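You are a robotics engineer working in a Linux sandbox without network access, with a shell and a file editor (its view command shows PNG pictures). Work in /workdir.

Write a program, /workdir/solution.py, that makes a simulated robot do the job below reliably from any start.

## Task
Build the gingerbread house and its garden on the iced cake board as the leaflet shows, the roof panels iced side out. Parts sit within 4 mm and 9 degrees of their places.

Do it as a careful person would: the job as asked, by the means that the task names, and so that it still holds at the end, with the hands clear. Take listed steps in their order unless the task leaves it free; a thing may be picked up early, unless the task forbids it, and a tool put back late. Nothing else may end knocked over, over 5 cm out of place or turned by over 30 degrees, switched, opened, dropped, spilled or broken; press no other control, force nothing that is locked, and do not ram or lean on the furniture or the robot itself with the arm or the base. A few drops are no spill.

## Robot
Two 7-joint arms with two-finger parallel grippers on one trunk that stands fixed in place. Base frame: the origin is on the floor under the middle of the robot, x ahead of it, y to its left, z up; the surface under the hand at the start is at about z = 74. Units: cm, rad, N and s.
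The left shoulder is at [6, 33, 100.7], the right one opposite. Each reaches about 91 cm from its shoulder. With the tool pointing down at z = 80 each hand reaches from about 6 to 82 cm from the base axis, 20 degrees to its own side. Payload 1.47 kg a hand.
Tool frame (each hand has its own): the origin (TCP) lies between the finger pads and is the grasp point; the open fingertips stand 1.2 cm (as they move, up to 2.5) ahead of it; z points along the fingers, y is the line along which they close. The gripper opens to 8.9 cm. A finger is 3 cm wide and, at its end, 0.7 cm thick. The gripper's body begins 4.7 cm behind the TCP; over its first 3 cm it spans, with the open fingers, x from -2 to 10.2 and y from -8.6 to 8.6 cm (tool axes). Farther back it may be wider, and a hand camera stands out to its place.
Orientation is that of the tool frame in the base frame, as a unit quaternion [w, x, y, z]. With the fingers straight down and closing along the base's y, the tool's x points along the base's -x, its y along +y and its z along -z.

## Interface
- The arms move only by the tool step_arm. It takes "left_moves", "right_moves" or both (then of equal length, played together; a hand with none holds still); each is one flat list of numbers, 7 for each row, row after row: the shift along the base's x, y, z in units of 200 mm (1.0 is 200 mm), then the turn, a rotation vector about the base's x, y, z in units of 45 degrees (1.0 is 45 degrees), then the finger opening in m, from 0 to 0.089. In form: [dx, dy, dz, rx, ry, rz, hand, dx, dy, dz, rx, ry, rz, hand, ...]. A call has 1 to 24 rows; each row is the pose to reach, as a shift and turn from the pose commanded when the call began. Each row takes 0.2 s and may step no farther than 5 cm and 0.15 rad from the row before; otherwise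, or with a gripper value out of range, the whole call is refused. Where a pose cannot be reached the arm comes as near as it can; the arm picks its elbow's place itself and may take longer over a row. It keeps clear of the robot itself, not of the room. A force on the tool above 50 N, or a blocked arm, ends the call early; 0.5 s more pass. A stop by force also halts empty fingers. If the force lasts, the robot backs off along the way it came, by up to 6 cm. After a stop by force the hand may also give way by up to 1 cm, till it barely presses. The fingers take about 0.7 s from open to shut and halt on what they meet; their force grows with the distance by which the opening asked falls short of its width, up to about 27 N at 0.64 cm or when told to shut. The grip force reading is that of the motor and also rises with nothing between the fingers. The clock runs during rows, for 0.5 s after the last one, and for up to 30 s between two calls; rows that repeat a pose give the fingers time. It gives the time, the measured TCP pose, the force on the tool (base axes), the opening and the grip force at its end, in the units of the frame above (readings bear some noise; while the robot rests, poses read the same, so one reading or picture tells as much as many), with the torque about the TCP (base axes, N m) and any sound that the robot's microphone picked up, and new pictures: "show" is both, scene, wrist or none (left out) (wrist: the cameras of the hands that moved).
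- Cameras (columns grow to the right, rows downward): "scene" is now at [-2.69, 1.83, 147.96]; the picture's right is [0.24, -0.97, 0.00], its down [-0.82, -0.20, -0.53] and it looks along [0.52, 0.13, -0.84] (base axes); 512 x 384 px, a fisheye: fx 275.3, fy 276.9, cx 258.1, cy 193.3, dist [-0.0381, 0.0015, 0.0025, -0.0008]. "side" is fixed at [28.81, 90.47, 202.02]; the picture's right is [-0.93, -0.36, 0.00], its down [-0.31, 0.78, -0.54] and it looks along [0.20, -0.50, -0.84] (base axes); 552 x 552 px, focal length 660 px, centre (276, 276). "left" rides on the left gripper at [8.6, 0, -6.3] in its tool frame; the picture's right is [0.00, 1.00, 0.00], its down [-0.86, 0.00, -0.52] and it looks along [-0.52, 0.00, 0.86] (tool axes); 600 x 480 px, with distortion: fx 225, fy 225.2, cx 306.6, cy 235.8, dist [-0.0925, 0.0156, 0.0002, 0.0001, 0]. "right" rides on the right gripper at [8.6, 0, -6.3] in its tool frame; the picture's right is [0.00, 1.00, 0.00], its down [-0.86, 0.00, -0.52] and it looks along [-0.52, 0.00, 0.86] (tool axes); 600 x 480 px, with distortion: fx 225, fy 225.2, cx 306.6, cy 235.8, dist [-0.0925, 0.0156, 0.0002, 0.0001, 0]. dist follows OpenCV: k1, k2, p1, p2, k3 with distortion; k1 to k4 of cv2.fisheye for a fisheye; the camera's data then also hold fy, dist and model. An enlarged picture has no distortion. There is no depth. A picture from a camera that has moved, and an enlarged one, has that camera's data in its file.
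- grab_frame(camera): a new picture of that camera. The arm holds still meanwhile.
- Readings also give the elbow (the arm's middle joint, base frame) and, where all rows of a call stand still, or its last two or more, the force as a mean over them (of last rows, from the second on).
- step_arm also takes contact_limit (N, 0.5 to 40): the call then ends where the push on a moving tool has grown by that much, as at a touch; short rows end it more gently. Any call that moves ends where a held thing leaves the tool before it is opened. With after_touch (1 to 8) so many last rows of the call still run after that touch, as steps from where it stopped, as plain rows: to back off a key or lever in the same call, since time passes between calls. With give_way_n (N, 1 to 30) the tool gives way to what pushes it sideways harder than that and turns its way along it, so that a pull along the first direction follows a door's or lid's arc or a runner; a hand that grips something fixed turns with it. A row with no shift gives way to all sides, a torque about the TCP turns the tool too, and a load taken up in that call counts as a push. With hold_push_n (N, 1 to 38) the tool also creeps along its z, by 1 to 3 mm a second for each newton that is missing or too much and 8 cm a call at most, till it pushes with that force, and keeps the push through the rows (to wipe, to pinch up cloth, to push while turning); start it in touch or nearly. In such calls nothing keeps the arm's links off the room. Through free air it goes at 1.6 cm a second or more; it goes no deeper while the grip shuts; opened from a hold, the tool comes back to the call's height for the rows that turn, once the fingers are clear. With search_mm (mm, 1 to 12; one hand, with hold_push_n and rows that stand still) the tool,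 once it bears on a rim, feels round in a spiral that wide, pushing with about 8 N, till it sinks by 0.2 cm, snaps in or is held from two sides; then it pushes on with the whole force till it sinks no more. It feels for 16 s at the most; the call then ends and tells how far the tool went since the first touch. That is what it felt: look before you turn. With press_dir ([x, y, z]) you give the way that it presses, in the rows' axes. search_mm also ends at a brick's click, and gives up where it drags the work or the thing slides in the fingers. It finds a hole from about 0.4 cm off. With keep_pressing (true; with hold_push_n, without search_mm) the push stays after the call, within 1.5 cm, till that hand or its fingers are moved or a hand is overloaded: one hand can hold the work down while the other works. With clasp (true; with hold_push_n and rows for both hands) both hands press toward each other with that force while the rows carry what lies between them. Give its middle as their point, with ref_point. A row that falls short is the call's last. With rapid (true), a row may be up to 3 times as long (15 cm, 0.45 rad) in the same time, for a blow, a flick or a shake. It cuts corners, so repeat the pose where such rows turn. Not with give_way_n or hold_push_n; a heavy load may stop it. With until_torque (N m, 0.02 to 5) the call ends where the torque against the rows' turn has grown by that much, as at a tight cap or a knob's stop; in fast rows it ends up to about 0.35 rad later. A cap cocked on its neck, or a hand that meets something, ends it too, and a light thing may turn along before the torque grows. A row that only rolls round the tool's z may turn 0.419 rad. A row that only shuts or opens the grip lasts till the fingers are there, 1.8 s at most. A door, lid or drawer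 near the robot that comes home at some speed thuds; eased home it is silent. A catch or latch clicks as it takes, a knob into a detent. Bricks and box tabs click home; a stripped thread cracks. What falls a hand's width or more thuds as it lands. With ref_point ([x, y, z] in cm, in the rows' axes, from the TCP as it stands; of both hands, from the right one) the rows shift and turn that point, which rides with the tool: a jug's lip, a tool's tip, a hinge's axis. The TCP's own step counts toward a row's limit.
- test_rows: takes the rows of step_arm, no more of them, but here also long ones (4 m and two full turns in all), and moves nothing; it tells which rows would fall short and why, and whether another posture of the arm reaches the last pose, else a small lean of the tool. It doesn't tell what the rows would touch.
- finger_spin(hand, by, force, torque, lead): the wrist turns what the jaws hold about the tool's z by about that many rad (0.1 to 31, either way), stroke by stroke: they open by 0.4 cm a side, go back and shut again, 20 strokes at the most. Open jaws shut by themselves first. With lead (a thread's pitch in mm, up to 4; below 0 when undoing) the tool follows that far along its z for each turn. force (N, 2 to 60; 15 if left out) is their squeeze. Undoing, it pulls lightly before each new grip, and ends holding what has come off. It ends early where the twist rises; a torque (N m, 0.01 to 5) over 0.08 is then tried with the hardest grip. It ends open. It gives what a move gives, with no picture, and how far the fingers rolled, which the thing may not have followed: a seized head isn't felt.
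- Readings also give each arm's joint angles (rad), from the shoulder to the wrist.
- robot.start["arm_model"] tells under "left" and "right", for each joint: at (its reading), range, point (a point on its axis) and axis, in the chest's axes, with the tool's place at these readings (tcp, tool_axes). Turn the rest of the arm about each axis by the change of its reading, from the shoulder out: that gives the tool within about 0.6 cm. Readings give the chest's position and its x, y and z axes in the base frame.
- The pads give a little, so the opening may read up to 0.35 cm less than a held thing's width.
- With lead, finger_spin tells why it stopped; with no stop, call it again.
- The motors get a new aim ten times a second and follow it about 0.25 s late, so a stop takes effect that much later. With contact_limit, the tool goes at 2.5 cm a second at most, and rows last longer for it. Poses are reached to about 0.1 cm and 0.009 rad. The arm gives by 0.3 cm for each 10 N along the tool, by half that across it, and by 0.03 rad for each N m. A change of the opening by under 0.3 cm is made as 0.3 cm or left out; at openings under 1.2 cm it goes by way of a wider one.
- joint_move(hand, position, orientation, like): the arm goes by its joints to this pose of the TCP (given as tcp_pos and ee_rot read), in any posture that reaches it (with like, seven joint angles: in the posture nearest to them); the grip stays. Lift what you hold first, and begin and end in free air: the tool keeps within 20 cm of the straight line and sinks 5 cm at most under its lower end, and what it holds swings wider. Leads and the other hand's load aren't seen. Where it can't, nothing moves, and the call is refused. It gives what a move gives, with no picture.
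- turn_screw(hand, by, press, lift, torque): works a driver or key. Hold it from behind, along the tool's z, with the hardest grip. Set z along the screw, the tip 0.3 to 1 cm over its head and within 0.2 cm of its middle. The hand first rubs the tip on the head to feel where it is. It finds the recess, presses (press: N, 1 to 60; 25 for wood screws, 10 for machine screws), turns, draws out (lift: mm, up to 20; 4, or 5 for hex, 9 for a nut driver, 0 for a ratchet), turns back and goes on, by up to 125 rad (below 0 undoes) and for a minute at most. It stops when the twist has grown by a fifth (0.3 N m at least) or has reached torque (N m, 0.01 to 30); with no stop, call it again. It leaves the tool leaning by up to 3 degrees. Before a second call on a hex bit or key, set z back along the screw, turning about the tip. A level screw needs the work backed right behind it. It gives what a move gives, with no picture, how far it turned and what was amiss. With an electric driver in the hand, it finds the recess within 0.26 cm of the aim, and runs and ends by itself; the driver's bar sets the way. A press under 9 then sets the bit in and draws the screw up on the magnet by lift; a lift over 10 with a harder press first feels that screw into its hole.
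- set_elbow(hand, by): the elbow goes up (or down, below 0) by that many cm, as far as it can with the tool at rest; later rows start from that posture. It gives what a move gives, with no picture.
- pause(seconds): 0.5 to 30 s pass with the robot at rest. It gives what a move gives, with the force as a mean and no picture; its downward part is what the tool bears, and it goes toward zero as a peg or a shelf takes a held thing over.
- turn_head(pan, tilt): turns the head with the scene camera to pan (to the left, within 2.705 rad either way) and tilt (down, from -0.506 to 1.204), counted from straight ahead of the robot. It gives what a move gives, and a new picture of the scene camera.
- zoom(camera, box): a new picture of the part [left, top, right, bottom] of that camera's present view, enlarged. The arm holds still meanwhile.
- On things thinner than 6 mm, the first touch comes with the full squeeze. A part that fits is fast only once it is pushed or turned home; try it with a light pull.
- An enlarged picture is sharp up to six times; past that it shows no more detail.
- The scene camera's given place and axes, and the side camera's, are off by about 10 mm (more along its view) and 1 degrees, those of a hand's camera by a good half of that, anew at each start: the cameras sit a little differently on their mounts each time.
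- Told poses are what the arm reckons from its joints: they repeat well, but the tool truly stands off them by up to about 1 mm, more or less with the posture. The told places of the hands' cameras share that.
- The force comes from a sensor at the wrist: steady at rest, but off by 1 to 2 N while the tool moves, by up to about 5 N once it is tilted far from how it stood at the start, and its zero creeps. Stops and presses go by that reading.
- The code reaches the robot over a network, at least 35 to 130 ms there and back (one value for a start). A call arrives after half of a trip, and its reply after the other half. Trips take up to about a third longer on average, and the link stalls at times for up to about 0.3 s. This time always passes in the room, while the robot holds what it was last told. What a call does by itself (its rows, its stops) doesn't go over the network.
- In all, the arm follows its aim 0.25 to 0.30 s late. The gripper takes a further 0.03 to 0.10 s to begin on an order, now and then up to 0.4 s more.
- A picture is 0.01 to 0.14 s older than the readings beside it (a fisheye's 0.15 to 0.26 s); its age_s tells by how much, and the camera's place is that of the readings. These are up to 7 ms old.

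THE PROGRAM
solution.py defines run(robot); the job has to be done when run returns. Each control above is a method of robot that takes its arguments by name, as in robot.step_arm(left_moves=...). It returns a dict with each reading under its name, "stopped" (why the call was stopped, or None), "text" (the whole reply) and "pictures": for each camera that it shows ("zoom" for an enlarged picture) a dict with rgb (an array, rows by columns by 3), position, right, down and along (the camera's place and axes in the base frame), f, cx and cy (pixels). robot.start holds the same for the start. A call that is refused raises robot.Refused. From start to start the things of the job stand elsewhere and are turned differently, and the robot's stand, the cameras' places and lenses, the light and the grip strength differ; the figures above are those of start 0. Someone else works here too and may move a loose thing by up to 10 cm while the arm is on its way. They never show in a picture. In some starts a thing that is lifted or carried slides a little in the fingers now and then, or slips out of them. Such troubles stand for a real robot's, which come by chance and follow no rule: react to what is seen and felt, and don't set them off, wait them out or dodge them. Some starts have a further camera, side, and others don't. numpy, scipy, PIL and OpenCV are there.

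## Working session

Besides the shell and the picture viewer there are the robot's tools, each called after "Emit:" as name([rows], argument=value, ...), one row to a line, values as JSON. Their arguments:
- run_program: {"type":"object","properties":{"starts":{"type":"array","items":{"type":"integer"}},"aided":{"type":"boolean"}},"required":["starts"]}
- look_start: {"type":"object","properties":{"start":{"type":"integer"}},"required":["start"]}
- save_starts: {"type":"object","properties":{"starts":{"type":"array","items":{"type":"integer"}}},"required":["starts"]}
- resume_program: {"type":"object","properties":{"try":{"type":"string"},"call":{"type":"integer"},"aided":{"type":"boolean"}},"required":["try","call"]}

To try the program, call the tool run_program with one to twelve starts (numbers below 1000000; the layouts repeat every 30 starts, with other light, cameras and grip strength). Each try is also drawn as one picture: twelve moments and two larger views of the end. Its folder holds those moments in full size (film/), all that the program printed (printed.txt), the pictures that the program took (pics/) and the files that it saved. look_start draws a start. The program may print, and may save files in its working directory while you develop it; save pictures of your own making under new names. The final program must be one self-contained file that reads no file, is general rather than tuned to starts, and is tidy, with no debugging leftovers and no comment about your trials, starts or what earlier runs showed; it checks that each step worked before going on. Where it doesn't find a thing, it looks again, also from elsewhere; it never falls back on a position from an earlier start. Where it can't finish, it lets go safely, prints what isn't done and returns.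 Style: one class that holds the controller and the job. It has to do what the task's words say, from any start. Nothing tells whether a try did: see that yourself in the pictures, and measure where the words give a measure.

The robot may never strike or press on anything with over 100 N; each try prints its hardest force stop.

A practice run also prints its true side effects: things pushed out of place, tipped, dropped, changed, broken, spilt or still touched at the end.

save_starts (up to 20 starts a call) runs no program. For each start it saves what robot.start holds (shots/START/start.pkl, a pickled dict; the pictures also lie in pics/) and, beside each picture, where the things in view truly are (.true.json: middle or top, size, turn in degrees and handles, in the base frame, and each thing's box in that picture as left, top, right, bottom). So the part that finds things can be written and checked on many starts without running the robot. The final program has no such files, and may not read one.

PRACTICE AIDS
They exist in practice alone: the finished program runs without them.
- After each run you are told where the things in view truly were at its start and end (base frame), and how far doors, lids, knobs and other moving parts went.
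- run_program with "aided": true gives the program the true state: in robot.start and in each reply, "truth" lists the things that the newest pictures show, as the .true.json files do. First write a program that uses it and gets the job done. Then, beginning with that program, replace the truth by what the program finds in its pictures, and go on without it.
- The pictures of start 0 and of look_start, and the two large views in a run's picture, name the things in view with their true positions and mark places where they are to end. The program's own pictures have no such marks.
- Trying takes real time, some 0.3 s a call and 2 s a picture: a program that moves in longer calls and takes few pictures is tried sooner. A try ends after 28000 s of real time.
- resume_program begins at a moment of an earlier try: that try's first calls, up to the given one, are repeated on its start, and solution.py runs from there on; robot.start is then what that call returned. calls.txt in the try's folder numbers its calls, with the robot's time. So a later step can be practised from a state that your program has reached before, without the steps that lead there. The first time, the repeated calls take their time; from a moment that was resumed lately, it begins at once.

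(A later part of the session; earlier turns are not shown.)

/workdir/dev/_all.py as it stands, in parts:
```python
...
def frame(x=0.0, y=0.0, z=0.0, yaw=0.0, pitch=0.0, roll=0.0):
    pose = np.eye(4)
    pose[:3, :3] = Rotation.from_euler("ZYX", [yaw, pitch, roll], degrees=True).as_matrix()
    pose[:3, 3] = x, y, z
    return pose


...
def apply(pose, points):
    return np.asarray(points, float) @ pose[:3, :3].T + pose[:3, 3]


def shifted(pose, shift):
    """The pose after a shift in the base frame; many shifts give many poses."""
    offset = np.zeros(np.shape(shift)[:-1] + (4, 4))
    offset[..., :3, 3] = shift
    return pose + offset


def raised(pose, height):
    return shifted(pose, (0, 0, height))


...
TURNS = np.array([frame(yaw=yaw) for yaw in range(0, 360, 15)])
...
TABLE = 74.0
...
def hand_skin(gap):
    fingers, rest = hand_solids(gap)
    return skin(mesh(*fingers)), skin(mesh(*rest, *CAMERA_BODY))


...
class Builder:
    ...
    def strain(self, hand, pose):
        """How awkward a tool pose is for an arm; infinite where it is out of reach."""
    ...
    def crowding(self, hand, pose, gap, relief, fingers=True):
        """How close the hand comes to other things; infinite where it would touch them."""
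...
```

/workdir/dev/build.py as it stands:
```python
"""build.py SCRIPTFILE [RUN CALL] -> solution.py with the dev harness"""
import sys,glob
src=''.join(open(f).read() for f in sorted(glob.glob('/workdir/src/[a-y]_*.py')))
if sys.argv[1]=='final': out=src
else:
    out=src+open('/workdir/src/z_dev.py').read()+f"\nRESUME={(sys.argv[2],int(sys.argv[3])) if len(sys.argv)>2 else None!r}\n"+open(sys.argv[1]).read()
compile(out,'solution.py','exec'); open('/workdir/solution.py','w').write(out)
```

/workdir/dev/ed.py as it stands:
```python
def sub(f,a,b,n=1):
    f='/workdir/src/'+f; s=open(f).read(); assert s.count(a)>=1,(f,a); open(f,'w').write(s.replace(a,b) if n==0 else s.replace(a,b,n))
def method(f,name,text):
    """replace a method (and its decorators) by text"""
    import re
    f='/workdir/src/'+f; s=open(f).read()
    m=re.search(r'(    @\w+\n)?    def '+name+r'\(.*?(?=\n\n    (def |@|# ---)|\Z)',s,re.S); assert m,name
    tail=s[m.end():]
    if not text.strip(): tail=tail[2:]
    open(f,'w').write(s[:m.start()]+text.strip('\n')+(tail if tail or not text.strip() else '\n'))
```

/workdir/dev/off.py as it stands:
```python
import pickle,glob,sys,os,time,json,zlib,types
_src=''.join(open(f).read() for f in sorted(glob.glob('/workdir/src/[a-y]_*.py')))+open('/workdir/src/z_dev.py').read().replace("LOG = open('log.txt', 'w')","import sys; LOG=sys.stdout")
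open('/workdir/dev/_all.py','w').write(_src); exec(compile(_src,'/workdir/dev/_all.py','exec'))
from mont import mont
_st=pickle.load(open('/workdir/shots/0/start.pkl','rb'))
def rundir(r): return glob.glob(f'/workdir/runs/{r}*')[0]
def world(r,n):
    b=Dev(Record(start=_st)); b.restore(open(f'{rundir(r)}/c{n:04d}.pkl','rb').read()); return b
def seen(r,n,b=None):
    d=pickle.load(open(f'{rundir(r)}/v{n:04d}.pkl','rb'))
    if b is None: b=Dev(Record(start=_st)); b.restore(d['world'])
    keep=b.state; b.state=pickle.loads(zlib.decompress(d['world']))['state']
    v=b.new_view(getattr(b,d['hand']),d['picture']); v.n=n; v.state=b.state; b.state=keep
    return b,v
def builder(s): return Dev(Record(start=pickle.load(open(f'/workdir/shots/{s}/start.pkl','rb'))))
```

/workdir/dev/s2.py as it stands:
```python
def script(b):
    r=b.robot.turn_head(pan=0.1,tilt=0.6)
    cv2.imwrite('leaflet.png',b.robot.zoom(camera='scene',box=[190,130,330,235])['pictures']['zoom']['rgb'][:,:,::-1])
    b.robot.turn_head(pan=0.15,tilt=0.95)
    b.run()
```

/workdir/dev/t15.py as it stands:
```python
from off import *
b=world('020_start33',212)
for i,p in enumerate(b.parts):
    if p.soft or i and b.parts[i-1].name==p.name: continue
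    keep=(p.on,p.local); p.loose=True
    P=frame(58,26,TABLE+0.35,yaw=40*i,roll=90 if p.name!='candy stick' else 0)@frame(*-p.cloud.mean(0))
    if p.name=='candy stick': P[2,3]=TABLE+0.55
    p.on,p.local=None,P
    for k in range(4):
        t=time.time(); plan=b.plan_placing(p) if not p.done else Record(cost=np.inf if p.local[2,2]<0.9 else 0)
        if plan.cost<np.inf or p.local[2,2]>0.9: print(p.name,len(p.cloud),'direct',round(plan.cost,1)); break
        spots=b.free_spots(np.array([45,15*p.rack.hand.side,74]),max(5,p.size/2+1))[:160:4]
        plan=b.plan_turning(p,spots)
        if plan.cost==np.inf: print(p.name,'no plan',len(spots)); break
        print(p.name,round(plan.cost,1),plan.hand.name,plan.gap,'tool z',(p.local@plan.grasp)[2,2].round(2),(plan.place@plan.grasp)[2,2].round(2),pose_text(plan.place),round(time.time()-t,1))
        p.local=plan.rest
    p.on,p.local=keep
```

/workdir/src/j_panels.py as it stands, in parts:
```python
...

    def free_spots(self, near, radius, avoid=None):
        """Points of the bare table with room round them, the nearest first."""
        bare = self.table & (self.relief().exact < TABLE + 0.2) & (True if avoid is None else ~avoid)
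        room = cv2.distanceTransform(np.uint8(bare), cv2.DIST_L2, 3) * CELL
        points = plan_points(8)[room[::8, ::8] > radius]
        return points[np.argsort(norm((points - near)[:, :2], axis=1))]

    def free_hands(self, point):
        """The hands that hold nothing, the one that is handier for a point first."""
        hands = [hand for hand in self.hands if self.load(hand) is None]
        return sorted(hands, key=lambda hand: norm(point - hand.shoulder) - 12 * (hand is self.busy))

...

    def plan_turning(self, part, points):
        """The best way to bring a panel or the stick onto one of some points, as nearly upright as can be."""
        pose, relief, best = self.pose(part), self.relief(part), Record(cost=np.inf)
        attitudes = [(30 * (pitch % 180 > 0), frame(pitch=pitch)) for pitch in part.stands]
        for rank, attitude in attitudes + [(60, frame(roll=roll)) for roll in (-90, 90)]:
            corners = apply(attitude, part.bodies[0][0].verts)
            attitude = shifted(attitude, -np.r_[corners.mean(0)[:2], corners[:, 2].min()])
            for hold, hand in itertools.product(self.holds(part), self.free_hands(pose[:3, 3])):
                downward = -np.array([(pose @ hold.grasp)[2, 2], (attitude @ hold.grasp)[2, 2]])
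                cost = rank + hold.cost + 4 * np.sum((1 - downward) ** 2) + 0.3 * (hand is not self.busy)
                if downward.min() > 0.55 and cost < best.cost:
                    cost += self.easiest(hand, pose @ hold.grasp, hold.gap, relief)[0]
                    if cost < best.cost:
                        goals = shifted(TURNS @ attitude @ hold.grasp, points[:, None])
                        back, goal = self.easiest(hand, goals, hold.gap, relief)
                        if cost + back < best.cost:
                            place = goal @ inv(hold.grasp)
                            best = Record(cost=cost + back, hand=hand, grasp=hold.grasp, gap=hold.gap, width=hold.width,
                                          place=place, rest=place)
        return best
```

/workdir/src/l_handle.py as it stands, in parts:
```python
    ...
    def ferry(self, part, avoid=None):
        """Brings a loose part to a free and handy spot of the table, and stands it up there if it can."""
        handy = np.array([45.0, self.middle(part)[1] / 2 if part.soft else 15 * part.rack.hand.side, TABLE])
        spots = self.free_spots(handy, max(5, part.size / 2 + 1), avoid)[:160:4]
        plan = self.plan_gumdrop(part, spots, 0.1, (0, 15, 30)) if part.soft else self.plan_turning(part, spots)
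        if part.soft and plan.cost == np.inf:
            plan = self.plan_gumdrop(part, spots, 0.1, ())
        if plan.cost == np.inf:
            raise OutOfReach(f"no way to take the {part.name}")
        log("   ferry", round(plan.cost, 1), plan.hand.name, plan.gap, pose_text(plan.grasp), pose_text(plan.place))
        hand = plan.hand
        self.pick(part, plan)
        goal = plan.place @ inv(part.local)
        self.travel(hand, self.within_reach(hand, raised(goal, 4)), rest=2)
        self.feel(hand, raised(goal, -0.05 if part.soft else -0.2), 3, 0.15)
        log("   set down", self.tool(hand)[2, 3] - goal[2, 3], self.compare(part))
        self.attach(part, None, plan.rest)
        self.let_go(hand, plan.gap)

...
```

```bash
cd /workdir/dev; python - <<'E'
from ed import *
method('j_panels.py','easiest','''
    def easiest(self, hand, poses, gap, relief, extra=0):
        """The cost of the best of many tool poses, and that pose."""
        poses = poses.reshape(-1, 4, 4)
        costs = self.strain(hand, poses) + self.strain(hand, raised(poses, 6)) + extra
        best, choice = np.inf, None
        for index in np.argsort(costs)[:48]:
            if costs[index] < best:
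                cost = costs[index] + self.crowding(hand, raised(poses[index], 0.1), gap, relief)
                if cost < best:
                    best, choice = cost, poses[index]
        return best, choice
''')
method('j_panels.py','plan_turning','''
    def plan_turning(self, part, points):
        """The best way to bring a panel or the stick onto one of some points: upright, on its side or flat.

        It is put down so that a hand gets at it for the next step.
        """
        def downward(attitude, hold):
            return -attitude[2, :3] @ hold.grasp[:3, 2]

        pose, relief, holds, best = self.pose(part), self.relief(part), self.holds(part), Record(cost=np.inf)
        attitudes = [(int(pitch % 180 > 0), frame(pitch=pitch)) for pitch in part.stands]
        attitudes += [(2, frame(roll=roll)) for roll in (-90, 90) if part.spans]
        for rank, attitude in attitudes:
            if best.cost < 30 * rank:
                break
            corners = apply(attitude, part.bodies[0][0].verts)
            attitude = shifted(attitude, -np.r_[corners.mean(0)[:2], corners[:, 2].min()])
            places = shifted(TURNS @ attitude, points[:, None]).reshape(-1, 4, 4)
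            aims, least = ([other for better, other in attitudes if better < rank], 0.7) if rank else ([attitude], 0.99)
            onward = np.min([self.strain(hand, places @ hold.grasp) for hand in (self.hands if rank else [part.rack.hand])
                             for hold in holds if downward(attitude, hold) > least
                             and any(downward(aim, hold) > least for aim in aims)], axis=0)
            for hold, hand in itertools.product(holds, self.free_hands(pose[:3, 3])):
                steep = np.array([downward(pose, hold), downward(attitude, hold)])
                cost = 30 * rank + hold.cost + 4 * np.sum((1 - steep) ** 2) + 0.3 * (hand is not self.busy)
                if steep.min() > 0.55 and cost < best.cost:
                    cost += self.easiest(hand, pose @ hold.grasp, hold.gap, relief)[0]
                    if cost < best.cost:
                        back, goal = self.easiest(hand, places @ hold.grasp, hold.gap, relief, onward)
                        if cost + back < best.cost:
                            place = goal @ inv(hold.grasp)
                            best = Record(cost=cost + back, hand=hand, grasp=hold.grasp, gap=hold.gap, width=hold.width,
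                                          place=place, rest=place)
        return best
''')
sub('l_handle.py','''        spots = self.free_spots(handy, max(5, part.size / 2 + 1), avoid)[:160:4]
''','''        spots = self.free_spots(handy, max(5, part.size / 2 + 1), avoid, part)[:160:4]
''')
sub('j_panels.py','''    def free_spots(self, near, radius, avoid=None):''','''    def free_spots(self, near, radius, avoid=None, part=None):''')
sub('j_panels.py','''(self.relief().exact < TABLE + 0.2) & (True''','''(self.relief(part).exact < TABLE + 0.2) & (True''')
E
sed -i 's/max(5,p.size\/2+1))/max(5,p.size\/2+1),None,p)/' t15.py; python t15.py 2>&1 | grep -v Warn | tail -40
```

```text
wall 36.0 right 7.8 tool z -0.71 -0.71 [52.77 20.42 79.  ] ypr [75. 90.  0.] 0.3
wall 1.2 left 3.0 tool z -0.71 -0.71 [66. 23. 74.] ypr [60.  0. -0.] 0.2
wall 80 direct 0
gable 61.8 left 8.32 tool z -0.87 -0.87 [50.8  27.97 74.35] ypr [-15.   0.  90.] 0.3
gable 61.6 left 8.32 tool z -0.87 -0.87 [50.8  27.97 74.35] ypr [-15.   0.  90.] 0.3
gable 61.6 left 8.32 tool z -0.87 -0.87 [50.8  27.97 74.35] ypr [-15.   0.  90.] 0.3
gable 61.6 left 8.32 tool z -0.87 -0.87 [50.8  27.97 74.35] ypr [-15.   0.  90.] 0.3
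roof panel 61.8 left 8.9 tool z -0.87 -0.87 [50.06 21.91 74.35] ypr [-105.    0.   90.] 0.6
roof panel 32.7 left 8.9 tool z -0.71 -0.71 [66.2  25.   79.75] ypr [180.  90.   0.] 0.5
roof panel 2.5 right 3.0 tool z -0.71 -0.71 [56. 25. 74.] ypr [105.   0.   0.] 0.3
roof panel 80 direct 0.9
candy stick 78 direct 1.2
tree foot 61.7 left 6.2 tool z -0.87 -0.87 [50.82 22.07 74.35] ypr [-15.   0.  90.] 0.3
tree foot 61.6 left 6.2 tool z -0.87 -0.87 [50.82 22.07 74.35] ypr [-15.   0.  90.] 0.2
tree foot 61.6 left 6.2 tool z -0.87 -0.87 [50.82 22.07 74.35] ypr [-15.   0.  90.] 0.3
tree foot 61.6 left 6.2 tool z -0.87 -0.87 [50.82 22.07 74.35] ypr [-15.   0.  90.] 0.2
tree top 2.9 left 6.2 tool z -0.71 -0.71 [48. 19. 74.] ypr [-15.   0.   0.] 0.2
tree top 70 direct 0.6
fence 61.7 left 8.2 tool z -0.87 -0.87 [50.63 21.34 74.35] ypr [-15.   0.  90.] 0.3
fence 61.6 left 8.2 tool z -0.87 -0.87 [50.63 21.34 74.35] ypr [-15.   0.  90.] 0.3
fence 61.6 left 8.2 tool z -0.87 -0.87 [50.63 21.34 74.35] ypr [-15.   0.  90.] 0.2
fence 61.6 left 8.2 tool z -0.87 -0.87 [50.63 21.34 74.35] ypr [-15.   0.  90.] 0.3
man 62.0 right 6.0 tool z -0.87 -0.87 [70.   -3.31 74.35] ypr [ 0.  0. 90.] 0.3
man 6.2 right 6.0 tool z -0.71 -0.71 [ 36. -39.  74.] ypr [-0.  0. -0.] 0.2
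man 76 direct 2.8
```

```bash
cd /workdir/dev; python - <<'E'
from ed import *
sub('j_panels.py','''            onward = np.min([self.strain(hand, places @ hold.grasp) for hand in (self.hands if rank else [part.rack.hand])
                             for hold in holds if downward(attitude, hold) > least
                             and any(downward(aim, hold) > least for aim in aims)], axis=0)
''','''            onward = self.access(places, self.hands if rank else [part.rack.hand], relief,
                                 [hold for hold in holds if downward(attitude, hold) > least
                                  and any(downward(aim, hold) > least for aim in aims)])
''')
sub('j_panels.py','''    def plan_turning(''','''    def access(self, places, hands, relief, holds):
        """For each of many places of a part, the cost of getting at it there with one of some holds."""
        ways = list(itertools.product(hands, holds))
        strains = np.array([self.strain(hand, places @ hold.grasp) for hand, hold in ways])
        costs = np.full(len(places), np.inf)
        for index in np.argsort(strains.min(0))[:400]:
            hand, hold = ways[strains[:, index].argmin()]
            pose = raised(places[index] @ hold.grasp, 0.1)
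            costs[index] = strains[:, index].min() + self.crowding(hand, pose, hold.gap, relief)
        return costs

    def plan_turning(''')
E
python t15.py 2>&1 | grep -v Warn | tail -40
```

```text
wall 36.0 right 7.8 tool z -0.71 -0.71 [52.77 20.42 79.  ] ypr [75. 90.  0.] 1.7
wall 1.2 left 3.0 tool z -0.71 -0.71 [70. 23. 74.] ypr [60.  0. -0.] 0.7
wall 80 direct 0
gable 61.8 left 8.32 tool z -0.87 -0.87 [50.8  27.97 74.35] ypr [-15.   0.  90.] 1.7
gable 61.6 left 8.32 tool z -0.87 -0.87 [50.8  27.97 74.35] ypr [-15.   0.  90.] 1.6
gable 61.6 left 8.32 tool z -0.87 -0.87 [50.8  27.97 74.35] ypr [-15.   0.  90.] 1.6
gable 61.6 left 8.32 tool z -0.87 -0.87 [50.8  27.97 74.35] ypr [-15.   0.  90.] 1.8
roof panel 61.8 left 8.9 tool z -0.87 -0.87 [65.94 24.09 74.35] ypr [75.  0. 90.] 3.1
roof panel 32.5 left 8.9 tool z -0.71 -0.71 [66.2  25.   79.75] ypr [180.  90.   0.] 2.4
roof panel 2.5 right 3.0 tool z -0.71 -0.71 [56. 25. 74.] ypr [105.   0.   0.] 1.2
roof panel 80 direct 0.9
candy stick 78 direct 1.2
tree foot 62.2 left 6.2 tool z -0.87 -0.87 [70.    8.18 74.35] ypr [ 0.  0. 90.] 1.3
tree foot 4.2 right 6.2 tool z -0.71 -0.71 [ 40. -15.  74.] ypr [-165.    0.    0.] 0.7
tree foot 77 direct 0.2
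tree top 2.9 left 6.2 tool z -0.71 -0.71 [48. 19. 74.] ypr [-15.   0.   0.] 0.8
tree top 70 direct 0.6
fence 62.3 left 8.2 tool z -0.87 -0.87 [70.    7.42 74.35] ypr [ 0.  0. 90.] 1.4
fence 6.0 right 8.2 tool z -0.71 -0.71 [ 36. -39.  74.] ypr [-0.  0. -0.] 0.8
fence 79 direct 1.1
man 62.0 right 6.0 tool z -0.87 -0.87 [72.61 -7.61 74.35] ypr [-135.    0.   90.] 1.6
man 3.2 right 6.0 tool z -0.71 -0.71 [ 36. -39.  74.] ypr [-0.  0. -0.] 0.8
man 76 direct 2.8
```

```bash
cd /workdir/dev; python - <<'E'
from ed import *
method('j_panels.py','plan_turning','''
    def plan_turning(self, part, points):
        """The best way to bring a panel or the stick onto one of some points: upright, on its side or flat.

        It is put down so that a hand gets at it for the next step.
        """
        def downward(attitude, hold):
            return -attitude[2, :3] @ hold.grasp[:3, 2]

        def suits(attitude, hold):
            return downward(attitude, hold) > 0.55 and apply(attitude @ hold.grasp, hand_skin(hold.gap)[0])[:, 2].min() > -0.05

        def resting(attitude):
            corners = apply(attitude, part.bodies[0][0].verts)
            return shifted(attitude, -np.r_[corners.mean(0)[:2], corners[:, 2].min()])

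        pose, relief, holds, best = self.pose(part), self.relief(part), self.holds(part), Record(cost=np.inf)
        attitudes = [(int(pitch % 180 > 0), resting(frame(pitch=pitch))) for pitch in part.stands]
        attitudes += [(2, resting(frame(roll=roll))) for roll in (-90, 90) if part.spans]
        for rank, attitude in attitudes:
            if best.cost < 30 * rank:
                break
            places = shifted(TURNS @ attitude, points[:, None]).reshape(-1, 4, 4)
            suited = [hold for hold in holds if suits(attitude, hold)]
            if rank:
                onward = [hold for hold in suited if any(suits(aim, hold) for better, aim in attitudes if better < rank)]
            else:
                onward = [hold for hold in suited if downward(attitude, hold) > 0.99]
            extra = self.access(places, self.hands if rank else [part.rack.hand], relief, onward)
            for hold, hand in itertools.product(suited, self.free_hands(pose[:3, 3])):
                steep = np.array([downward(pose, hold), downward(attitude, hold)])
                cost = 30 * rank + hold.cost + 4 * np.sum((1 - steep) ** 2) + 0.3 * (hand is not self.busy)
                if steep[0] > 0.55 and cost < best.cost:
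                    cost += self.easiest(hand, pose @ hold.grasp, hold.gap, relief)[0]
                    if cost < best.cost:
                        back, goal = self.easiest(hand, places @ hold.grasp, hold.gap, relief, extra)
                        if cost + back < best.cost:
                            place = goal @ inv(hold.grasp)
                            best = Record(cost=cost + back, hand=hand, grasp=hold.grasp, gap=hold.gap, width=hold.width,
                                          place=place, rest=place)
        return best
''')
sub('j_panels.py','''        costs = np.full(len(places), np.inf)
        for index in np.argsort(strains.min(0))[:400]:
            hand, hold = ways[strains[:, index].argmin()]
            pose = raised(places[index] @ hold.grasp, 0.1)
            costs[index] = strains[:, index].min() + self.crowding(hand, pose, hold.gap, relief)
        return costs
''','''        costs = np.full(len(places), np.inf)
        for index in np.argsort(strains.min(0, initial=np.inf))[:300]:
            way = strains[:, index].argmin()
            hand, hold = ways[way]
            pose = raised(places[index] @ hold.grasp, 0.1)
            costs[index] = strains[way, index] + self.crowding(hand, pose, hold.gap, relief)
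        return costs
''')
sub('j_panels.py','strains.min(0, initial=np.inf)','strains.min(0)')
sub('j_panels.py','''        ways = list(itertools.product(hands, holds))
''','''        ways = list(itertools.product(hands, holds))
        if not ways or not len(places):
            return np.inf
''')
E
python t15.py 2>&1 | grep -v Warn | tail -40; cd ..; python dev/build.py dev/s2.py
```

```text
wall 36.0 right 7.8 tool z -0.71 -0.71 [52.77 20.42 79.  ] ypr [75. 90.  0.] 1.8
wall 1.2 left 3.0 tool z -0.71 -0.71 [70. 23. 74.] ypr [-90.   0.   0.] 0.7
wall 80 direct 0
gable 61.8 left 8.32 tool z -0.87 -0.87 [73.54 19.67 74.35] ypr [-30.   0.  90.] 1.0
gable 2.4 left 8.32 tool z -0.57 -0.82 [36. 69. 74.] ypr [-120.    0.    0.] 0.5
gable 64 direct 0
roof panel 61.8 left 8.9 tool z -0.87 -0.87 [65.94 24.09 74.35] ypr [75.  0. 90.] 2.1
roof panel 32.5 left 8.9 tool z -0.71 -0.71 [66.2  25.   79.75] ypr [180.  90.   0.] 1.8
roof panel 2.5 right 3.0 tool z -0.71 -0.71 [56. 25. 74.] ypr [105.   0.   0.] 1.1
roof panel 80 direct 0.9
candy stick 78 direct 1.2
tree foot 62.2 left 6.2 tool z -0.87 -0.87 [70.    8.18 74.35] ypr [ 0.  0. 90.] 1.5
tree foot 4.2 right 6.2 tool z -0.71 -0.71 [ 40. -15.  74.] ypr [-165.    0.    0.] 0.7
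tree foot 77 direct 0.2
tree top 2.9 left 6.2 tool z -0.71 -0.71 [48. 19. 74.] ypr [-15.   0.   0.] 0.6
tree top 70 direct 0.6
fence 62.3 left 8.2 tool z -0.87 -0.87 [70.    7.42 74.35] ypr [ 0.  0. 90.] 1.4
fence 6.0 right 8.2 tool z -0.71 -0.71 [ 36. -39.  74.] ypr [-0.  0. -0.] 0.7
fence 79 direct 1.1
man 62.0 right 6.0 tool z -0.87 -0.87 [72.61 -7.61 74.35] ypr [-135.    0.   90.] 1.5
man 3.2 right 6.0 tool z -0.71 -0.71 [ 36. -39.  74.] ypr [-0.  0. -0.] 0.7
man 76 direct 2.8
```

Emit:
run_program(starts=[30,31,33,35,6,37,38,39], aided=true)

```text
start 30: the program ran to its end; ended at 1671 s after 715 calls; force stops 0; side effects: none; picture: runs/025_start30/film.png
truly, at the start (base frame, cm): iced cake board middle [51.1, 14.6, 75.0], turned 170.0 degrees; gingerbread wall middle [47.7, 59.6, 78.2], turned -115.0 degrees; gingerbread gable middle [61.2, 46.1, 80.9], turned -115.0 degrees; gingerbread roof panel middle [50.3, 51.3, 79.2], turned -115.0 degrees; tree foot middle [73.1, -9.7, 77.5], turned -86.0 degrees; tree top middle [78.6, -9.3, 78.8], turned -86.0 degrees; gingerbread man middle [67.6, -10.0, 78.1], turned -86.0 degrees; gingerbread fence middle [62.1, -9.8, 76.6], turned -86.0 degrees; gingerbread wall middle [42.2, 48.1, 78.2], turned -115.0 degrees; gingerbread gable middle [66.2, 43.8, 80.9], turned -115.0 degrees; gingerbread roof panel middle [55.6, 48.8, 79.2], turned -115.0 degrees; tree foot middle [73.7, -19.6, 77.5], turned -86.0 degrees; tree top middle [79.2, -19.3, 78.8], turned -86.0 degrees; gingerbread man middle [68.2, -20.0, 78.1], turned -86.0 degrees; gingerbread fence middle [62.8, -20.8, 76.6], turned -86.0 degrees; candy stick middle [53.6, 38.2, 76.3], turned -25.0 degrees
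truly, at the end (base frame, cm): iced cake board middle [51.1, 14.1, 75.0], turned 172.0 degrees; gingerbread wall middle [55.0, 9.0, 78.6], turned 82.0 degrees; gingerbread gable middle [50.1, 6.1, 81.3], turned 172.0 degrees; gingerbread roof panel middle [53.8, 9.1, 84.4], turned 82.0 degrees; tree foot middle [61.4, 8.0, 77.9], turned -98.0 degrees; tree top middle [61.3, 8.0, 79.2], turned 172.0 degrees; gingerbread man middle [58.7, 17.4, 78.5], turned -8.0 degrees; gingerbread fence middle [61.5, 21.9, 77.0], turned -8.0 degrees; gingerbread wall middle [46.1, 10.3, 78.6], turned 82.0 degrees; gingerbread gable middle [51.1, 13.2, 81.3], turned 172.0 degrees; gingerbread roof panel middle [47.3, 10.1, 84.4], turned -98.0 degrees; tree foot middle [39.6, 11.1, 77.9], turned -98.0 degrees; tree top middle [39.6, 11.1, 79.2], turned -8.0 degrees; gingerbread man middle [44.8, 19.5, 78.5], turned -8.0 degrees; gingerbread fence middle [43.3, 24.5, 77.0], turned -8.0 degrees; candy stick middle [50.6, 9.5, 87.9], turned -98.0 degrees
The house and its garden are built.

start 31: the program ran to its end; ended at 335 s after 101 calls; force stops 0; side effects: none; picture: runs/025_start31/film.png
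truly, at the start (base frame, cm): iced cake board middle [68.8, 19.2, 75.0], turned 175.0 degrees; gingerbread wall middle [52.0, 54.3, 78.2], turned -64.0 degrees; gingerbread gable middle [71.0, 56.4, 80.9], turned -64.0 degrees; gingerbread roof panel middle [60.2, 51.1, 79.2], turned -64.0 degrees; tree foot middle [71.0, -6.0, 77.5], turned -90.0 degrees; tree top middle [76.5, -6.0, 78.8], turned -90.0 degrees; gingerbread man middle [65.5, -6.0, 78.1], turned -90.0 degrees; gingerbread fence middle [60.0, -5.5, 76.6], turned -90.0 degrees; gingerbread wall middle [57.6, 42.7, 78.2], turned -64.0 degrees; gingerbread gable middle [76.0, 58.8, 80.9], turned -64.0 degrees; gingerbread roof panel middle [65.4, 53.7, 79.2], turned -64.0 degrees; tree foot middle [71.0, -16.0, 77.5], turned -90.0 degrees; tree top middle [76.5, -16.0, 78.8], turned -90.0 degrees; gingerbread man middle [65.5, -16.0, 78.1], turned -90.0 degrees; gingerbread fence middle [60.0, -16.5, 76.6], turned -90.0 degrees; candy stick middle [72.4, 45.5, 76.3], turned 26.0 degrees
truly, at the end (base frame, cm): iced cake board middle [68.8, 19.2, 75.0], turned 175.0 degrees; gingerbread wall middle [52.0, 54.3, 78.2], turned -64.0 degrees; gingerbread gable middle [71.0, 56.4, 80.9], turned -64.0 degrees; gingerbread roof panel middle [60.2, 51.1, 79.2], turned -64.0 degrees; tree foot middle [71.0, -6.0, 77.5], turned -90.0 degrees; tree top middle [76.5, -6.0, 78.8], turned -90.0 degrees; gingerbread man middle [65.5, -6.0, 78.1], turned -90.0 degrees; gingerbread fence middle [60.0, -5.5, 76.6], turned -90.0 degrees; gingerbread wall middle [57.6, 42.7, 78.2], turned -64.0 degrees; gingerbread gable middle [76.0, 58.8, 80.9], turned -64.0 degrees; gingerbread roof panel middle [65.4, 53.7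, 79.2], turned -64.0 degrees; tree foot middle [71.0, -16.0, 77.5], turned -90.0 degrees; tree top middle [76.5, -16.0, 78.8], turned -90.0 degrees; gingerbread man middle [65.5, -16.0, 78.1], turned -90.0 degrees; gingerbread fence middle [60.0, -16.5, 76.6], turned -90.0 degrees; candy stick middle [72.4, 45.5, 76.3], turned 26.0 degrees
Gave up: no way to take the orange gumdrop.
Not done: wall, wall, gable, gable, roof panel, roof panel, candy stick, tree foot, tree foot, tree top, tree top, yellow gumdrop, red gumdrop, purple gumdrop, orange gumdrop, fence, fence, man, man.

start 33: the program ran to its end; ended at 1695 s after 730 calls; force stops 0; side effects: none; picture: runs/025_start33/film.png
truly, at the start (base frame, cm): iced cake board middle [69.1, 16.5, 75.0], turned 0.0 degrees; gingerbread wall middle [57.9, 61.0, 78.2], turned -112.0 degrees; gingerbread gable middle [72.2, 48.4, 80.9], turned -112.0 degrees; gingerbread roof panel middle [61.1, 52.9, 79.2], turned -112.0 degrees; tree foot middle [62.4, -13.7, 77.5], turned -75.0 degrees; tree top middle [67.7, -12.2, 78.8], turned -75.0 degrees; gingerbread man middle [57.1, -15.1, 78.1], turned -75.0 degrees; gingerbread fence middle [51.6, -16.1, 76.6], turned -75.0 degrees; gingerbread wall middle [53.1, 49.1, 78.2], turned -112.0 degrees; gingerbread gable middle [77.3, 46.4, 80.9], turned -112.0 degrees; gingerbread roof panel middle [66.5, 50.7, 79.2], turned -112.0 degrees; tree foot middle [65.0, -23.3, 77.5], turned -75.0 degrees; tree top middle [70.3, -21.9, 78.8], turned -75.0 degrees; gingerbread man middle [59.7, -24.7, 78.1], turned -75.0 degrees; gingerbread fence middle [54.5, -26.7, 76.6], turned -75.0 degrees; candy stick middle [65.1, 40.0, 76.3], turned -22.0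 degrees
truly, at the end (base frame, cm): iced cake board middle [68.7, 16.1, 75.0], turned 0.0 degrees; gingerbread wall middle [64.2, 20.6, 78.6], turned 90.0 degrees; gingerbread gable middle [68.6, 24.3, 81.3], turned -180.0 degrees; gingerbread roof panel middle [65.4, 20.6, 84.4], turned -89.0 degrees; tree foot middle [57.6, 20.5, 77.9], turned -89.0 degrees; tree top middle [57.6, 20.6, 79.2], turned 0.0 degrees; gingerbread man middle [61.8, 11.7, 78.5], turned 0.0 degrees; gingerbread fence middle [59.5, 6.9, 77.0], turned 0.0 degrees; gingerbread wall middle [73.2, 20.7, 78.6], turned 90.0 degrees; gingerbread gable middle [68.7, 17.1, 81.3], turned -180.0 degrees; gingerbread roof panel middle [71.9, 20.8, 84.4], turned 91.0 degrees; tree foot middle [79.7, 20.6, 77.9], turned -89.0 degrees; tree top middle [79.7, 20.7, 79.2], turned 1.0 degrees; gingerbread man middle [75.7, 11.6, 78.5], turned 0.0 degrees; gingerbread fence middle [78.0, 7.0, 77.0], turned 0.0 degrees; candy stick middle [68.7, 20.6, 87.8], turned -89.0 degrees
The house and its garden are built.

start 35: the program ran to its end; ended at 346 s after 121 calls; force stops 0; side effects: none; picture: runs/025_start35/film.png
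truly, at the start (base frame, cm): iced cake board middle [48.6, 10.5, 75.0], turned -18.0 degrees; gingerbread wall middle [58.3, 47.2, 78.2], turned -87.0 degrees; gingerbread gable middle [76.5, 41.7, 80.9], turned -87.0 degrees; gingerbread roof panel middle [64.6, 41.1, 79.2], turned -87.0 degrees; tree foot middle [71.0, -16.0, 77.5], turned -90.0 degrees; tree top middle [76.5, -16.0, 78.8], turned -90.0 degrees; gingerbread man middle [65.5, -16.0, 78.1], turned -90.0 degrees; gingerbread fence middle [60.0, -15.5, 76.6], turned -90.0 degrees; gingerbread wall middle [58.9, 34.4, 78.2], turned -87.0 degrees; gingerbread gable middle [82.0, 41.9, 80.9], turned -87.0 degrees; gingerbread roof panel middle [70.4, 41.4, 79.2], turned -87.0 degrees; tree foot middle [71.0, -26.0, 77.5], turned -90.0 degrees; tree top middle [76.5, -26.0, 78.8], turned -90.0 degrees; gingerbread man middle [65.5, -26.0, 78.1], turned -90.0 degrees; gingerbread fence middle [60.0, -26.5, 76.6], turned -90.0 degrees; candy stick middle [73.6, 31.1, 76.3], turned 3.0 degrees
truly, at the end (base frame, cm): iced cake board middle [48.3, 10.2, 75.0], turned -17.0 degrees; gingerbread wall middle [57.9, 46.8, 78.2], turned -86.0 degrees; gingerbread gable middle [76.3, 41.6, 80.9], turned -86.0 degrees; gingerbread roof panel middle [64.3, 40.8, 79.2], turned -86.0 degrees; tree foot middle [71.1, -15.9, 77.5], turned -89.0 degrees; tree top middle [76.5, -15.8, 78.8], turned -90.0 degrees; gingerbread man middle [65.6, -15.9, 78.1], turned -89.0 degrees; gingerbread fence middle [60.1, -15.5, 76.6], turned -89.0 degrees; gingerbread wall middle [58.7, 34.1, 78.2], turned -86.0 degrees; gingerbread gable middle [81.8, 41.9, 80.9], turned -86.0 degrees; gingerbread roof panel middle [70.1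, 41.2, 79.2], turned -86.0 degrees; tree foot middle [71.1, -25.9, 77.5], turned -89.0 degrees; tree top middle [76.6, -25.8, 78.8], turned -89.0 degrees; gingerbread man middle [65.7, -25.9, 78.1], turned -89.0 degrees; gingerbread fence middle [60.2, -26.5, 76.6], turned -89.0 degrees; candy stick middle [73.5, 30.9, 76.3], turned 4.0 degrees
Gave up: no way to bring the wall to its place.
Not done: wall, wall, gable, gable, roof panel, roof panel, candy stick, tree foot, tree foot, tree top, tree top, yellow gumdrop, red gumdrop, purple gumdrop, orange gumdrop, fence, fence, man, man.

start 6: the program ran to its end; ended at 1310 s after 571 calls; force stops 0; side effects: none; picture: runs/025_start6/film.png
truly, at the start (base frame, cm): iced cake board middle [64.5, 1.3, 75.0], turned 176.0 degrees; gingerbread wall middle [62.6, 44.9, 78.2], turned -91.0 degrees; gingerbread gable middle [80.5, 38.2, 80.9], turned -91.0 degrees; gingerbread roof panel middle [68.5, 38.4, 79.2], turned -91.0 degrees; tree foot middle [72.3, -26.3, 77.5], turned -100.0 degrees; tree top middle [77.7, -27.3, 78.8], turned -100.0 degrees; gingerbread man middle [66.8, -25.4, 78.1], turned -100.0 degrees; gingerbread fence middle [61.5, -23.9, 76.6], turned -100.0 degrees; gingerbread wall middle [62.4, 32.1, 78.2], turned -91.0 degrees; gingerbread gable middle [86.0, 38.1, 80.9], turned -91.0 degrees; gingerbread roof panel middle [74.3, 38.3, 79.2], turned -91.0 degrees; tree foot middle [70.5, -36.2, 77.5], turned -100.0 degrees; tree top middle [76.0, -37.1, 78.8], turned -100.0 degrees; gingerbread man middle [65.1, -35.2, 78.1], turned -100.0 degrees; gingerbread fence middle [59.6, -34.8, 76.6], turned -100.0 degrees; candy stick middle [76.8, 27.8, 76.3],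 turned -1.0 degrees
truly, at the end (base frame, cm): iced cake board middle [63.9, 0.7, 75.0], turned 174.0 degrees; gingerbread wall middle [67.9, -4.3, 78.6], turned -96.0 degrees; gingerbread gable middle [63.0, -7.4, 81.3], turned -6.0 degrees; gingerbread roof panel middle [66.6, -4.2, 84.4], turned 83.0 degrees; tree foot middle [74.4, -4.9, 77.9], turned -96.0 degrees; tree top middle [74.3, -4.9, 79.2], turned 174.0 degrees; gingerbread man middle [71.3, 4.4, 78.5], turned -6.0 degrees; gingerbread fence middle [74.1, 8.8, 77.0], turned 174.0 degrees; gingerbread wall middle [58.9, -3.3, 78.6], turned -96.0 degrees; gingerbread gable middle [63.8, -0.3, 81.3], turned 174.0 degrees; gingerbread roof panel middle [60.1, -3.4, 84.4], turned -97.0 degrees; tree foot middle [52.4, -2.6, 77.9], turned -96.0 degrees; tree top middle [52.4, -2.6, 79.2], turned -6.0 degrees; gingerbread man middle [57.4, 5.9, 78.5], turned -6.0 degrees; gingerbread fence middle [55.8, 10.8, 77.0], turned -6.0 degrees; candy stick middle [63.4, -3.8, 87.8], turned -97.0 degrees
The house and its garden are built.

start 37: the program ran to its end; ended at 1466 s after 604 calls; force stops 0; side effects: none; picture: runs/025_start37/film.png
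truly, at the start (base frame, cm): iced cake board middle [62.7, 19.0, 75.0], turned -178.0 degrees; gingerbread wall middle [49.9, 61.0, 78.2], turned -113.0 degrees; gingerbread gable middle [63.9, 48.0, 80.9], turned -113.0 degrees; gingerbread roof panel middle [52.9, 52.7, 79.2], turned -113.0 degrees; tree foot middle [71.9, -4.3, 77.5], turned -84.0 degrees; tree top middle [77.4, -3.7, 78.8], turned -84.0 degrees; gingerbread man middle [66.5, -4.9, 78.1], turned -84.0 degrees; gingerbread fence middle [61.0, -5.1, 76.6], turned -84.0 degrees; gingerbread wall middle [44.8, 49.2, 78.2], turned -113.0 degrees; gingerbread gable middle [68.9, 45.8, 80.9], turned -113.0 degrees; gingerbread roof panel middle [58.2, 50.4, 79.2], turned -113.0 degrees; tree foot middle [73.1, -14.3, 77.5], turned -84.0 degrees; tree top middle [78.5, -13.6, 78.8], turned -84.0 degrees; gingerbread man middle [67.6, -14.9, 78.1], turned -84.0 degrees; gingerbread fence middle [62.2, -16.0, 76.6], turned -84.0 degrees; candy stick middle [56.5, 39.8, 76.3], turned -23.0 degrees
truly, at the end (base frame, cm): iced cake board middle [62.1, 18.8, 75.0], turned -179.0 degrees; gingerbread wall middle [66.7, 14.3, 78.6], turned 90.0 degrees; gingerbread gable middle [62.3, 10.6, 81.3], turned -180.0 degrees; gingerbread roof panel middle [65.5, 14.1, 84.4], turned 90.0 degrees; tree foot middle [73.2, 14.5, 77.9], turned -90.0 degrees; tree top middle [73.2, 14.5, 79.2], turned -179.0 degrees; gingerbread man middle [69.1, 23.4, 78.5], turned 0.0 degrees; gingerbread fence middle [71.2, 28.1, 77.0], turned 1.0 degrees; gingerbread wall middle [57.7, 14.2, 78.6], turned 90.0 degrees; gingerbread gable middle [62.2, 17.8, 81.3], turned -180.0 degrees; gingerbread roof panel middle [59.0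, 14.2, 84.4], turned -90.0 degrees; tree foot middle [51.2, 14.2, 77.9], turned -90.0 degrees; tree top middle [51.2, 14.2, 79.2], turned 0.0 degrees; gingerbread man middle [55.0, 23.3, 78.5], turned -180.0 degrees; gingerbread fence middle [52.8, 27.9, 77.0], turned 1.0 degrees; candy stick middle [62.2, 14.4, 87.8], turned -90.0 degrees
The house and its garden are built.

start 38: the program ran to its end; ended at 1114 s after 447 calls; force stops 0; side effects: none; picture: runs/025_start38/film.png
truly, at the start (base frame, cm): iced cake board middle [61.9, 8.4, 75.0], turned -7.0 degrees; gingerbread wall middle [57.3, 53.0, 78.2], turned -103.0 degrees; gingerbread gable middle [73.4, 42.7, 80.9], turned -103.0 degrees; gingerbread roof panel middle [61.7, 45.4, 79.2], turned -103.0 degrees; tree foot middle [72.6, -19.3, 77.5], turned -99.0 degrees; tree top middle [78.1, -20.1, 78.8], turned -99.0 degrees; gingerbread man middle [67.2, -18.5, 78.1], turned -99.0 degrees; gingerbread fence middle [61.8, -17.2, 76.6], turned -99.0 degrees; gingerbread wall middle [54.4, 40.6, 78.2], turned -103.0 degrees; gingerbread gable middle [78.7, 41.4, 80.9], turned -103.0 degrees; gingerbread roof panel middle [67.3, 44.1, 79.2], turned -103.0 degrees; tree foot middle [71.1, -29.2, 77.5], turned -99.0 degrees; tree top middle [76.6, -30.0, 78.8], turned -99.0 degrees; gingerbread man middle [65.7, -28.4, 78.1], turned -99.0 degrees; gingerbread fence middle [60.2, -28.0, 76.6], turned -99.0 degrees; candy stick middle [67.6, 33.4, 76.3], turned -13.0 degrees
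truly, at the end (base frame, cm): iced cake board middle [61.5, 7.7, 75.0], turned -7.0 degrees; gingerbread wall middle [57.6, 12.7, 78.6], turned 83.0 degrees; gingerbread gable middle [62.5, 15.7, 81.3], turned -7.0 degrees; gingerbread roof panel middle [48.8, 15.0, 75.9], turned -88.0 degrees; tree foot middle [72.4, -20.0, 77.5], turned -99.0 degrees; tree top middle [77.8, -20.9, 78.8], turned -99.0 degrees; gingerbread man middle [66.9, -19.2, 78.1], turned -99.0 degrees; gingerbread fence middle [61.5, -17.9, 76.6], turned -99.0 degrees; gingerbread wall middle [66.5, 11.6, 78.6], turned 83.0 degrees; gingerbread gable middle [61.6, 8.6, 81.3], turned 173.0 degrees; gingerbread roof panel middle [65.3, 11.8, 84.4], turned 83.0 degrees; tree foot middle [70.8, -29.9, 77.5], turned -99.0 degrees; tree top middle [76.3, -30.8, 78.8], turned -99.0 degrees; gingerbread man middle [65.4, -29.1, 78.1], turned -99.0 degrees; gingerbread fence middle [59.9, -28.7, 76.6], turned -99.0 degrees; candy stick middle [56.1, 13.0, 82.0], turned 83.0 degrees
Gave up: the candy stick is not to be found.
Not done: candy stick, tree foot, tree foot, tree top, tree top, yellow gumdrop, red gumdrop, purple gumdrop, orange gumdrop, fence, fence, man, man.

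start 39: the program ran to its end; ended at 1623 s after 717 calls; force stops 0; side effects: none; picture: runs/025_start39/film.png
truly, at the start (base frame, cm): iced cake board middle [56.9, 10.9, 75.0], turned -9.0 degrees; gingerbread wall middle [56.0, 50.3, 78.2], turned -82.0 degrees; gingerbread gable middle [74.8, 46.4, 80.9], turned -82.0 degrees; gingerbread roof panel middle [62.9, 44.7, 79.2], turned -82.0 degrees; tree foot middle [73.1, -20.8, 77.5], turned -96.0 degrees; tree top middle [78.6, -21.4, 78.8], turned -96.0 degrees; gingerbread man middle [67.6, -20.2, 78.1], turned -96.0 degrees; gingerbread fence middle [62.2, -19.1, 76.6], turned -96.0 degrees; gingerbread wall middle [57.8, 37.6, 78.2], turned -82.0 degrees; gingerbread gable middle [80.2, 47.1, 80.9], turned -82.0 degrees; gingerbread roof panel middle [68.6, 45.5, 79.2], turned -82.0 degrees; tree foot middle [72.0, -30.7, 77.5], turned -96.0 degrees; tree top middle [77.5, -31.3, 78.8], turned -96.0 degrees; gingerbread man middle [66.5, -30.1, 78.1], turned -96.0 degrees; gingerbread fence middle [61.0, -30.0, 76.6], turned -96.0 degrees; candy stick middle [72.7, 35.6, 76.3], turned 8.0 degrees
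truly, at the end (base frame, cm): iced cake board middle [56.2, 11.0, 75.0], turned -8.0 degrees; gingerbread wall middle [52.3, 16.0, 78.6], turned 83.0 degrees; gingerbread gable middle [57.1, 19.0, 81.3], turned -8.0 degrees; gingerbread roof panel middle [53.4, 15.8, 84.4], turned -97.0 degrees; tree foot middle [45.9, 17.0, 77.9], turned -98.0 degrees; tree top middle [46.0, 17.0, 79.2], turned -7.0 degrees; gingerbread man middle [48.7, 7.5, 78.5], turned -8.0 degrees; gingerbread fence middle [45.8, 3.2, 77.0], turned -8.0 degrees; gingerbread wall middle [61.2, 14.8, 78.6], turned 83.0 degrees; gingerbread gable middle [56.2, 11.8, 81.3], turned 173.0 degrees; gingerbread roof panel middle [59.9, 15.1, 84.4], turned 83.0 degrees; tree foot middle [67.7, 14.0, 77.9], turned -97.0 degrees; tree top middle [67.7, 14.0, 79.2], turned 172.0 degrees; gingerbread man middle [62.5, 5.5, 78.5], turned -8.0 degrees; gingerbread fence middle [64.1, 0.7, 77.0], turned -8.0 degrees; candy stick middle [56.7, 15.4, 87.8], turned 83.0 degrees
Gave up: the candy stick is not to be found.
Not done: candy stick.
```

```bash
cd /workdir; wc -l src/*.py; ls runs | tail -20; cat dev/build.py; cat dev/s2.py dev/s3.py; cat dev/ed.py
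```

```text
   131 src/a_geometry.py
   182 src/b_models.py
   126 src/c_vision.py
   120 src/d_head.py
   192 src/e_move.py
   278 src/f_see.py
    87 src/g_ready.py
   149 src/h_layout.py
   178 src/j_panels.py
   166 src/k_loose.py
   224 src/l_handle.py
    76 src/m_job.py
    79 src/z_dev.py
  1988 total
019_start32
020_start0
020_start31
020_start33
020_start8
021_start0
021_start1
021_start30
021_start8
022_start0
023_start0
024_start8
025_start30
025_start31
025_start33
025_start35
025_start37
025_start38
025_start39
025_start6
"""build.py SCRIPTFILE [RUN CALL] -> solution.py with the dev harness"""
import sys,glob
src=''.join(open(f).read() for f in sorted(glob.glob('/workdir/src/[a-y]_*.py')))
if sys.argv[1]=='final': out=src
else:
    out=src+open('/workdir/src/z_dev.py').read()+f"\nRESUME={(sys.argv[2],int(sys.argv[3])) if len(sys.argv)>2 else None!r}\n"+open(sys.argv[1]).read()
compile(out,'solution.py','exec'); open('/workdir/solution.py','w').write(out)
def script(b):
    r=b.robot.turn_head(pan=0.1,tilt=0.6)
    cv2.imwrite('leaflet.png',b.robot.zoom(camera='scene',box=[190,130,330,235])['pictures']['zoom']['rgb'][:,:,::-1])
    b.robot.turn_head(pan=0.15,tilt=0.95)
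    b.run()
def script(b):
    b.work=b.build; b.run()
def sub(f,a,b,n=1):
    f='/workdir/src/'+f; s=open(f).read(); assert s.count(a)>=1,(f,a); open(f,'w').write(s.replace(a,b) if n==0 else s.replace(a,b,n))
def method(f,name,text):
    """replace a method (and its decorators) by text"""
    import re
    f='/workdir/src/'+f; s=open(f).read()
    m=re.search(r'(    @\w+\n)?    def '+name+r'\(.*?(?=\n\n    (def |@|# ---)|\Z)',s,re.S); assert m,name
    tail=s[m.end():]
    if not text.strip(): tail=tail[2:]
    open(f,'w').write(s[:m.start()]+text.strip('\n')+(tail if tail or not text.strip() else '\n'))
```

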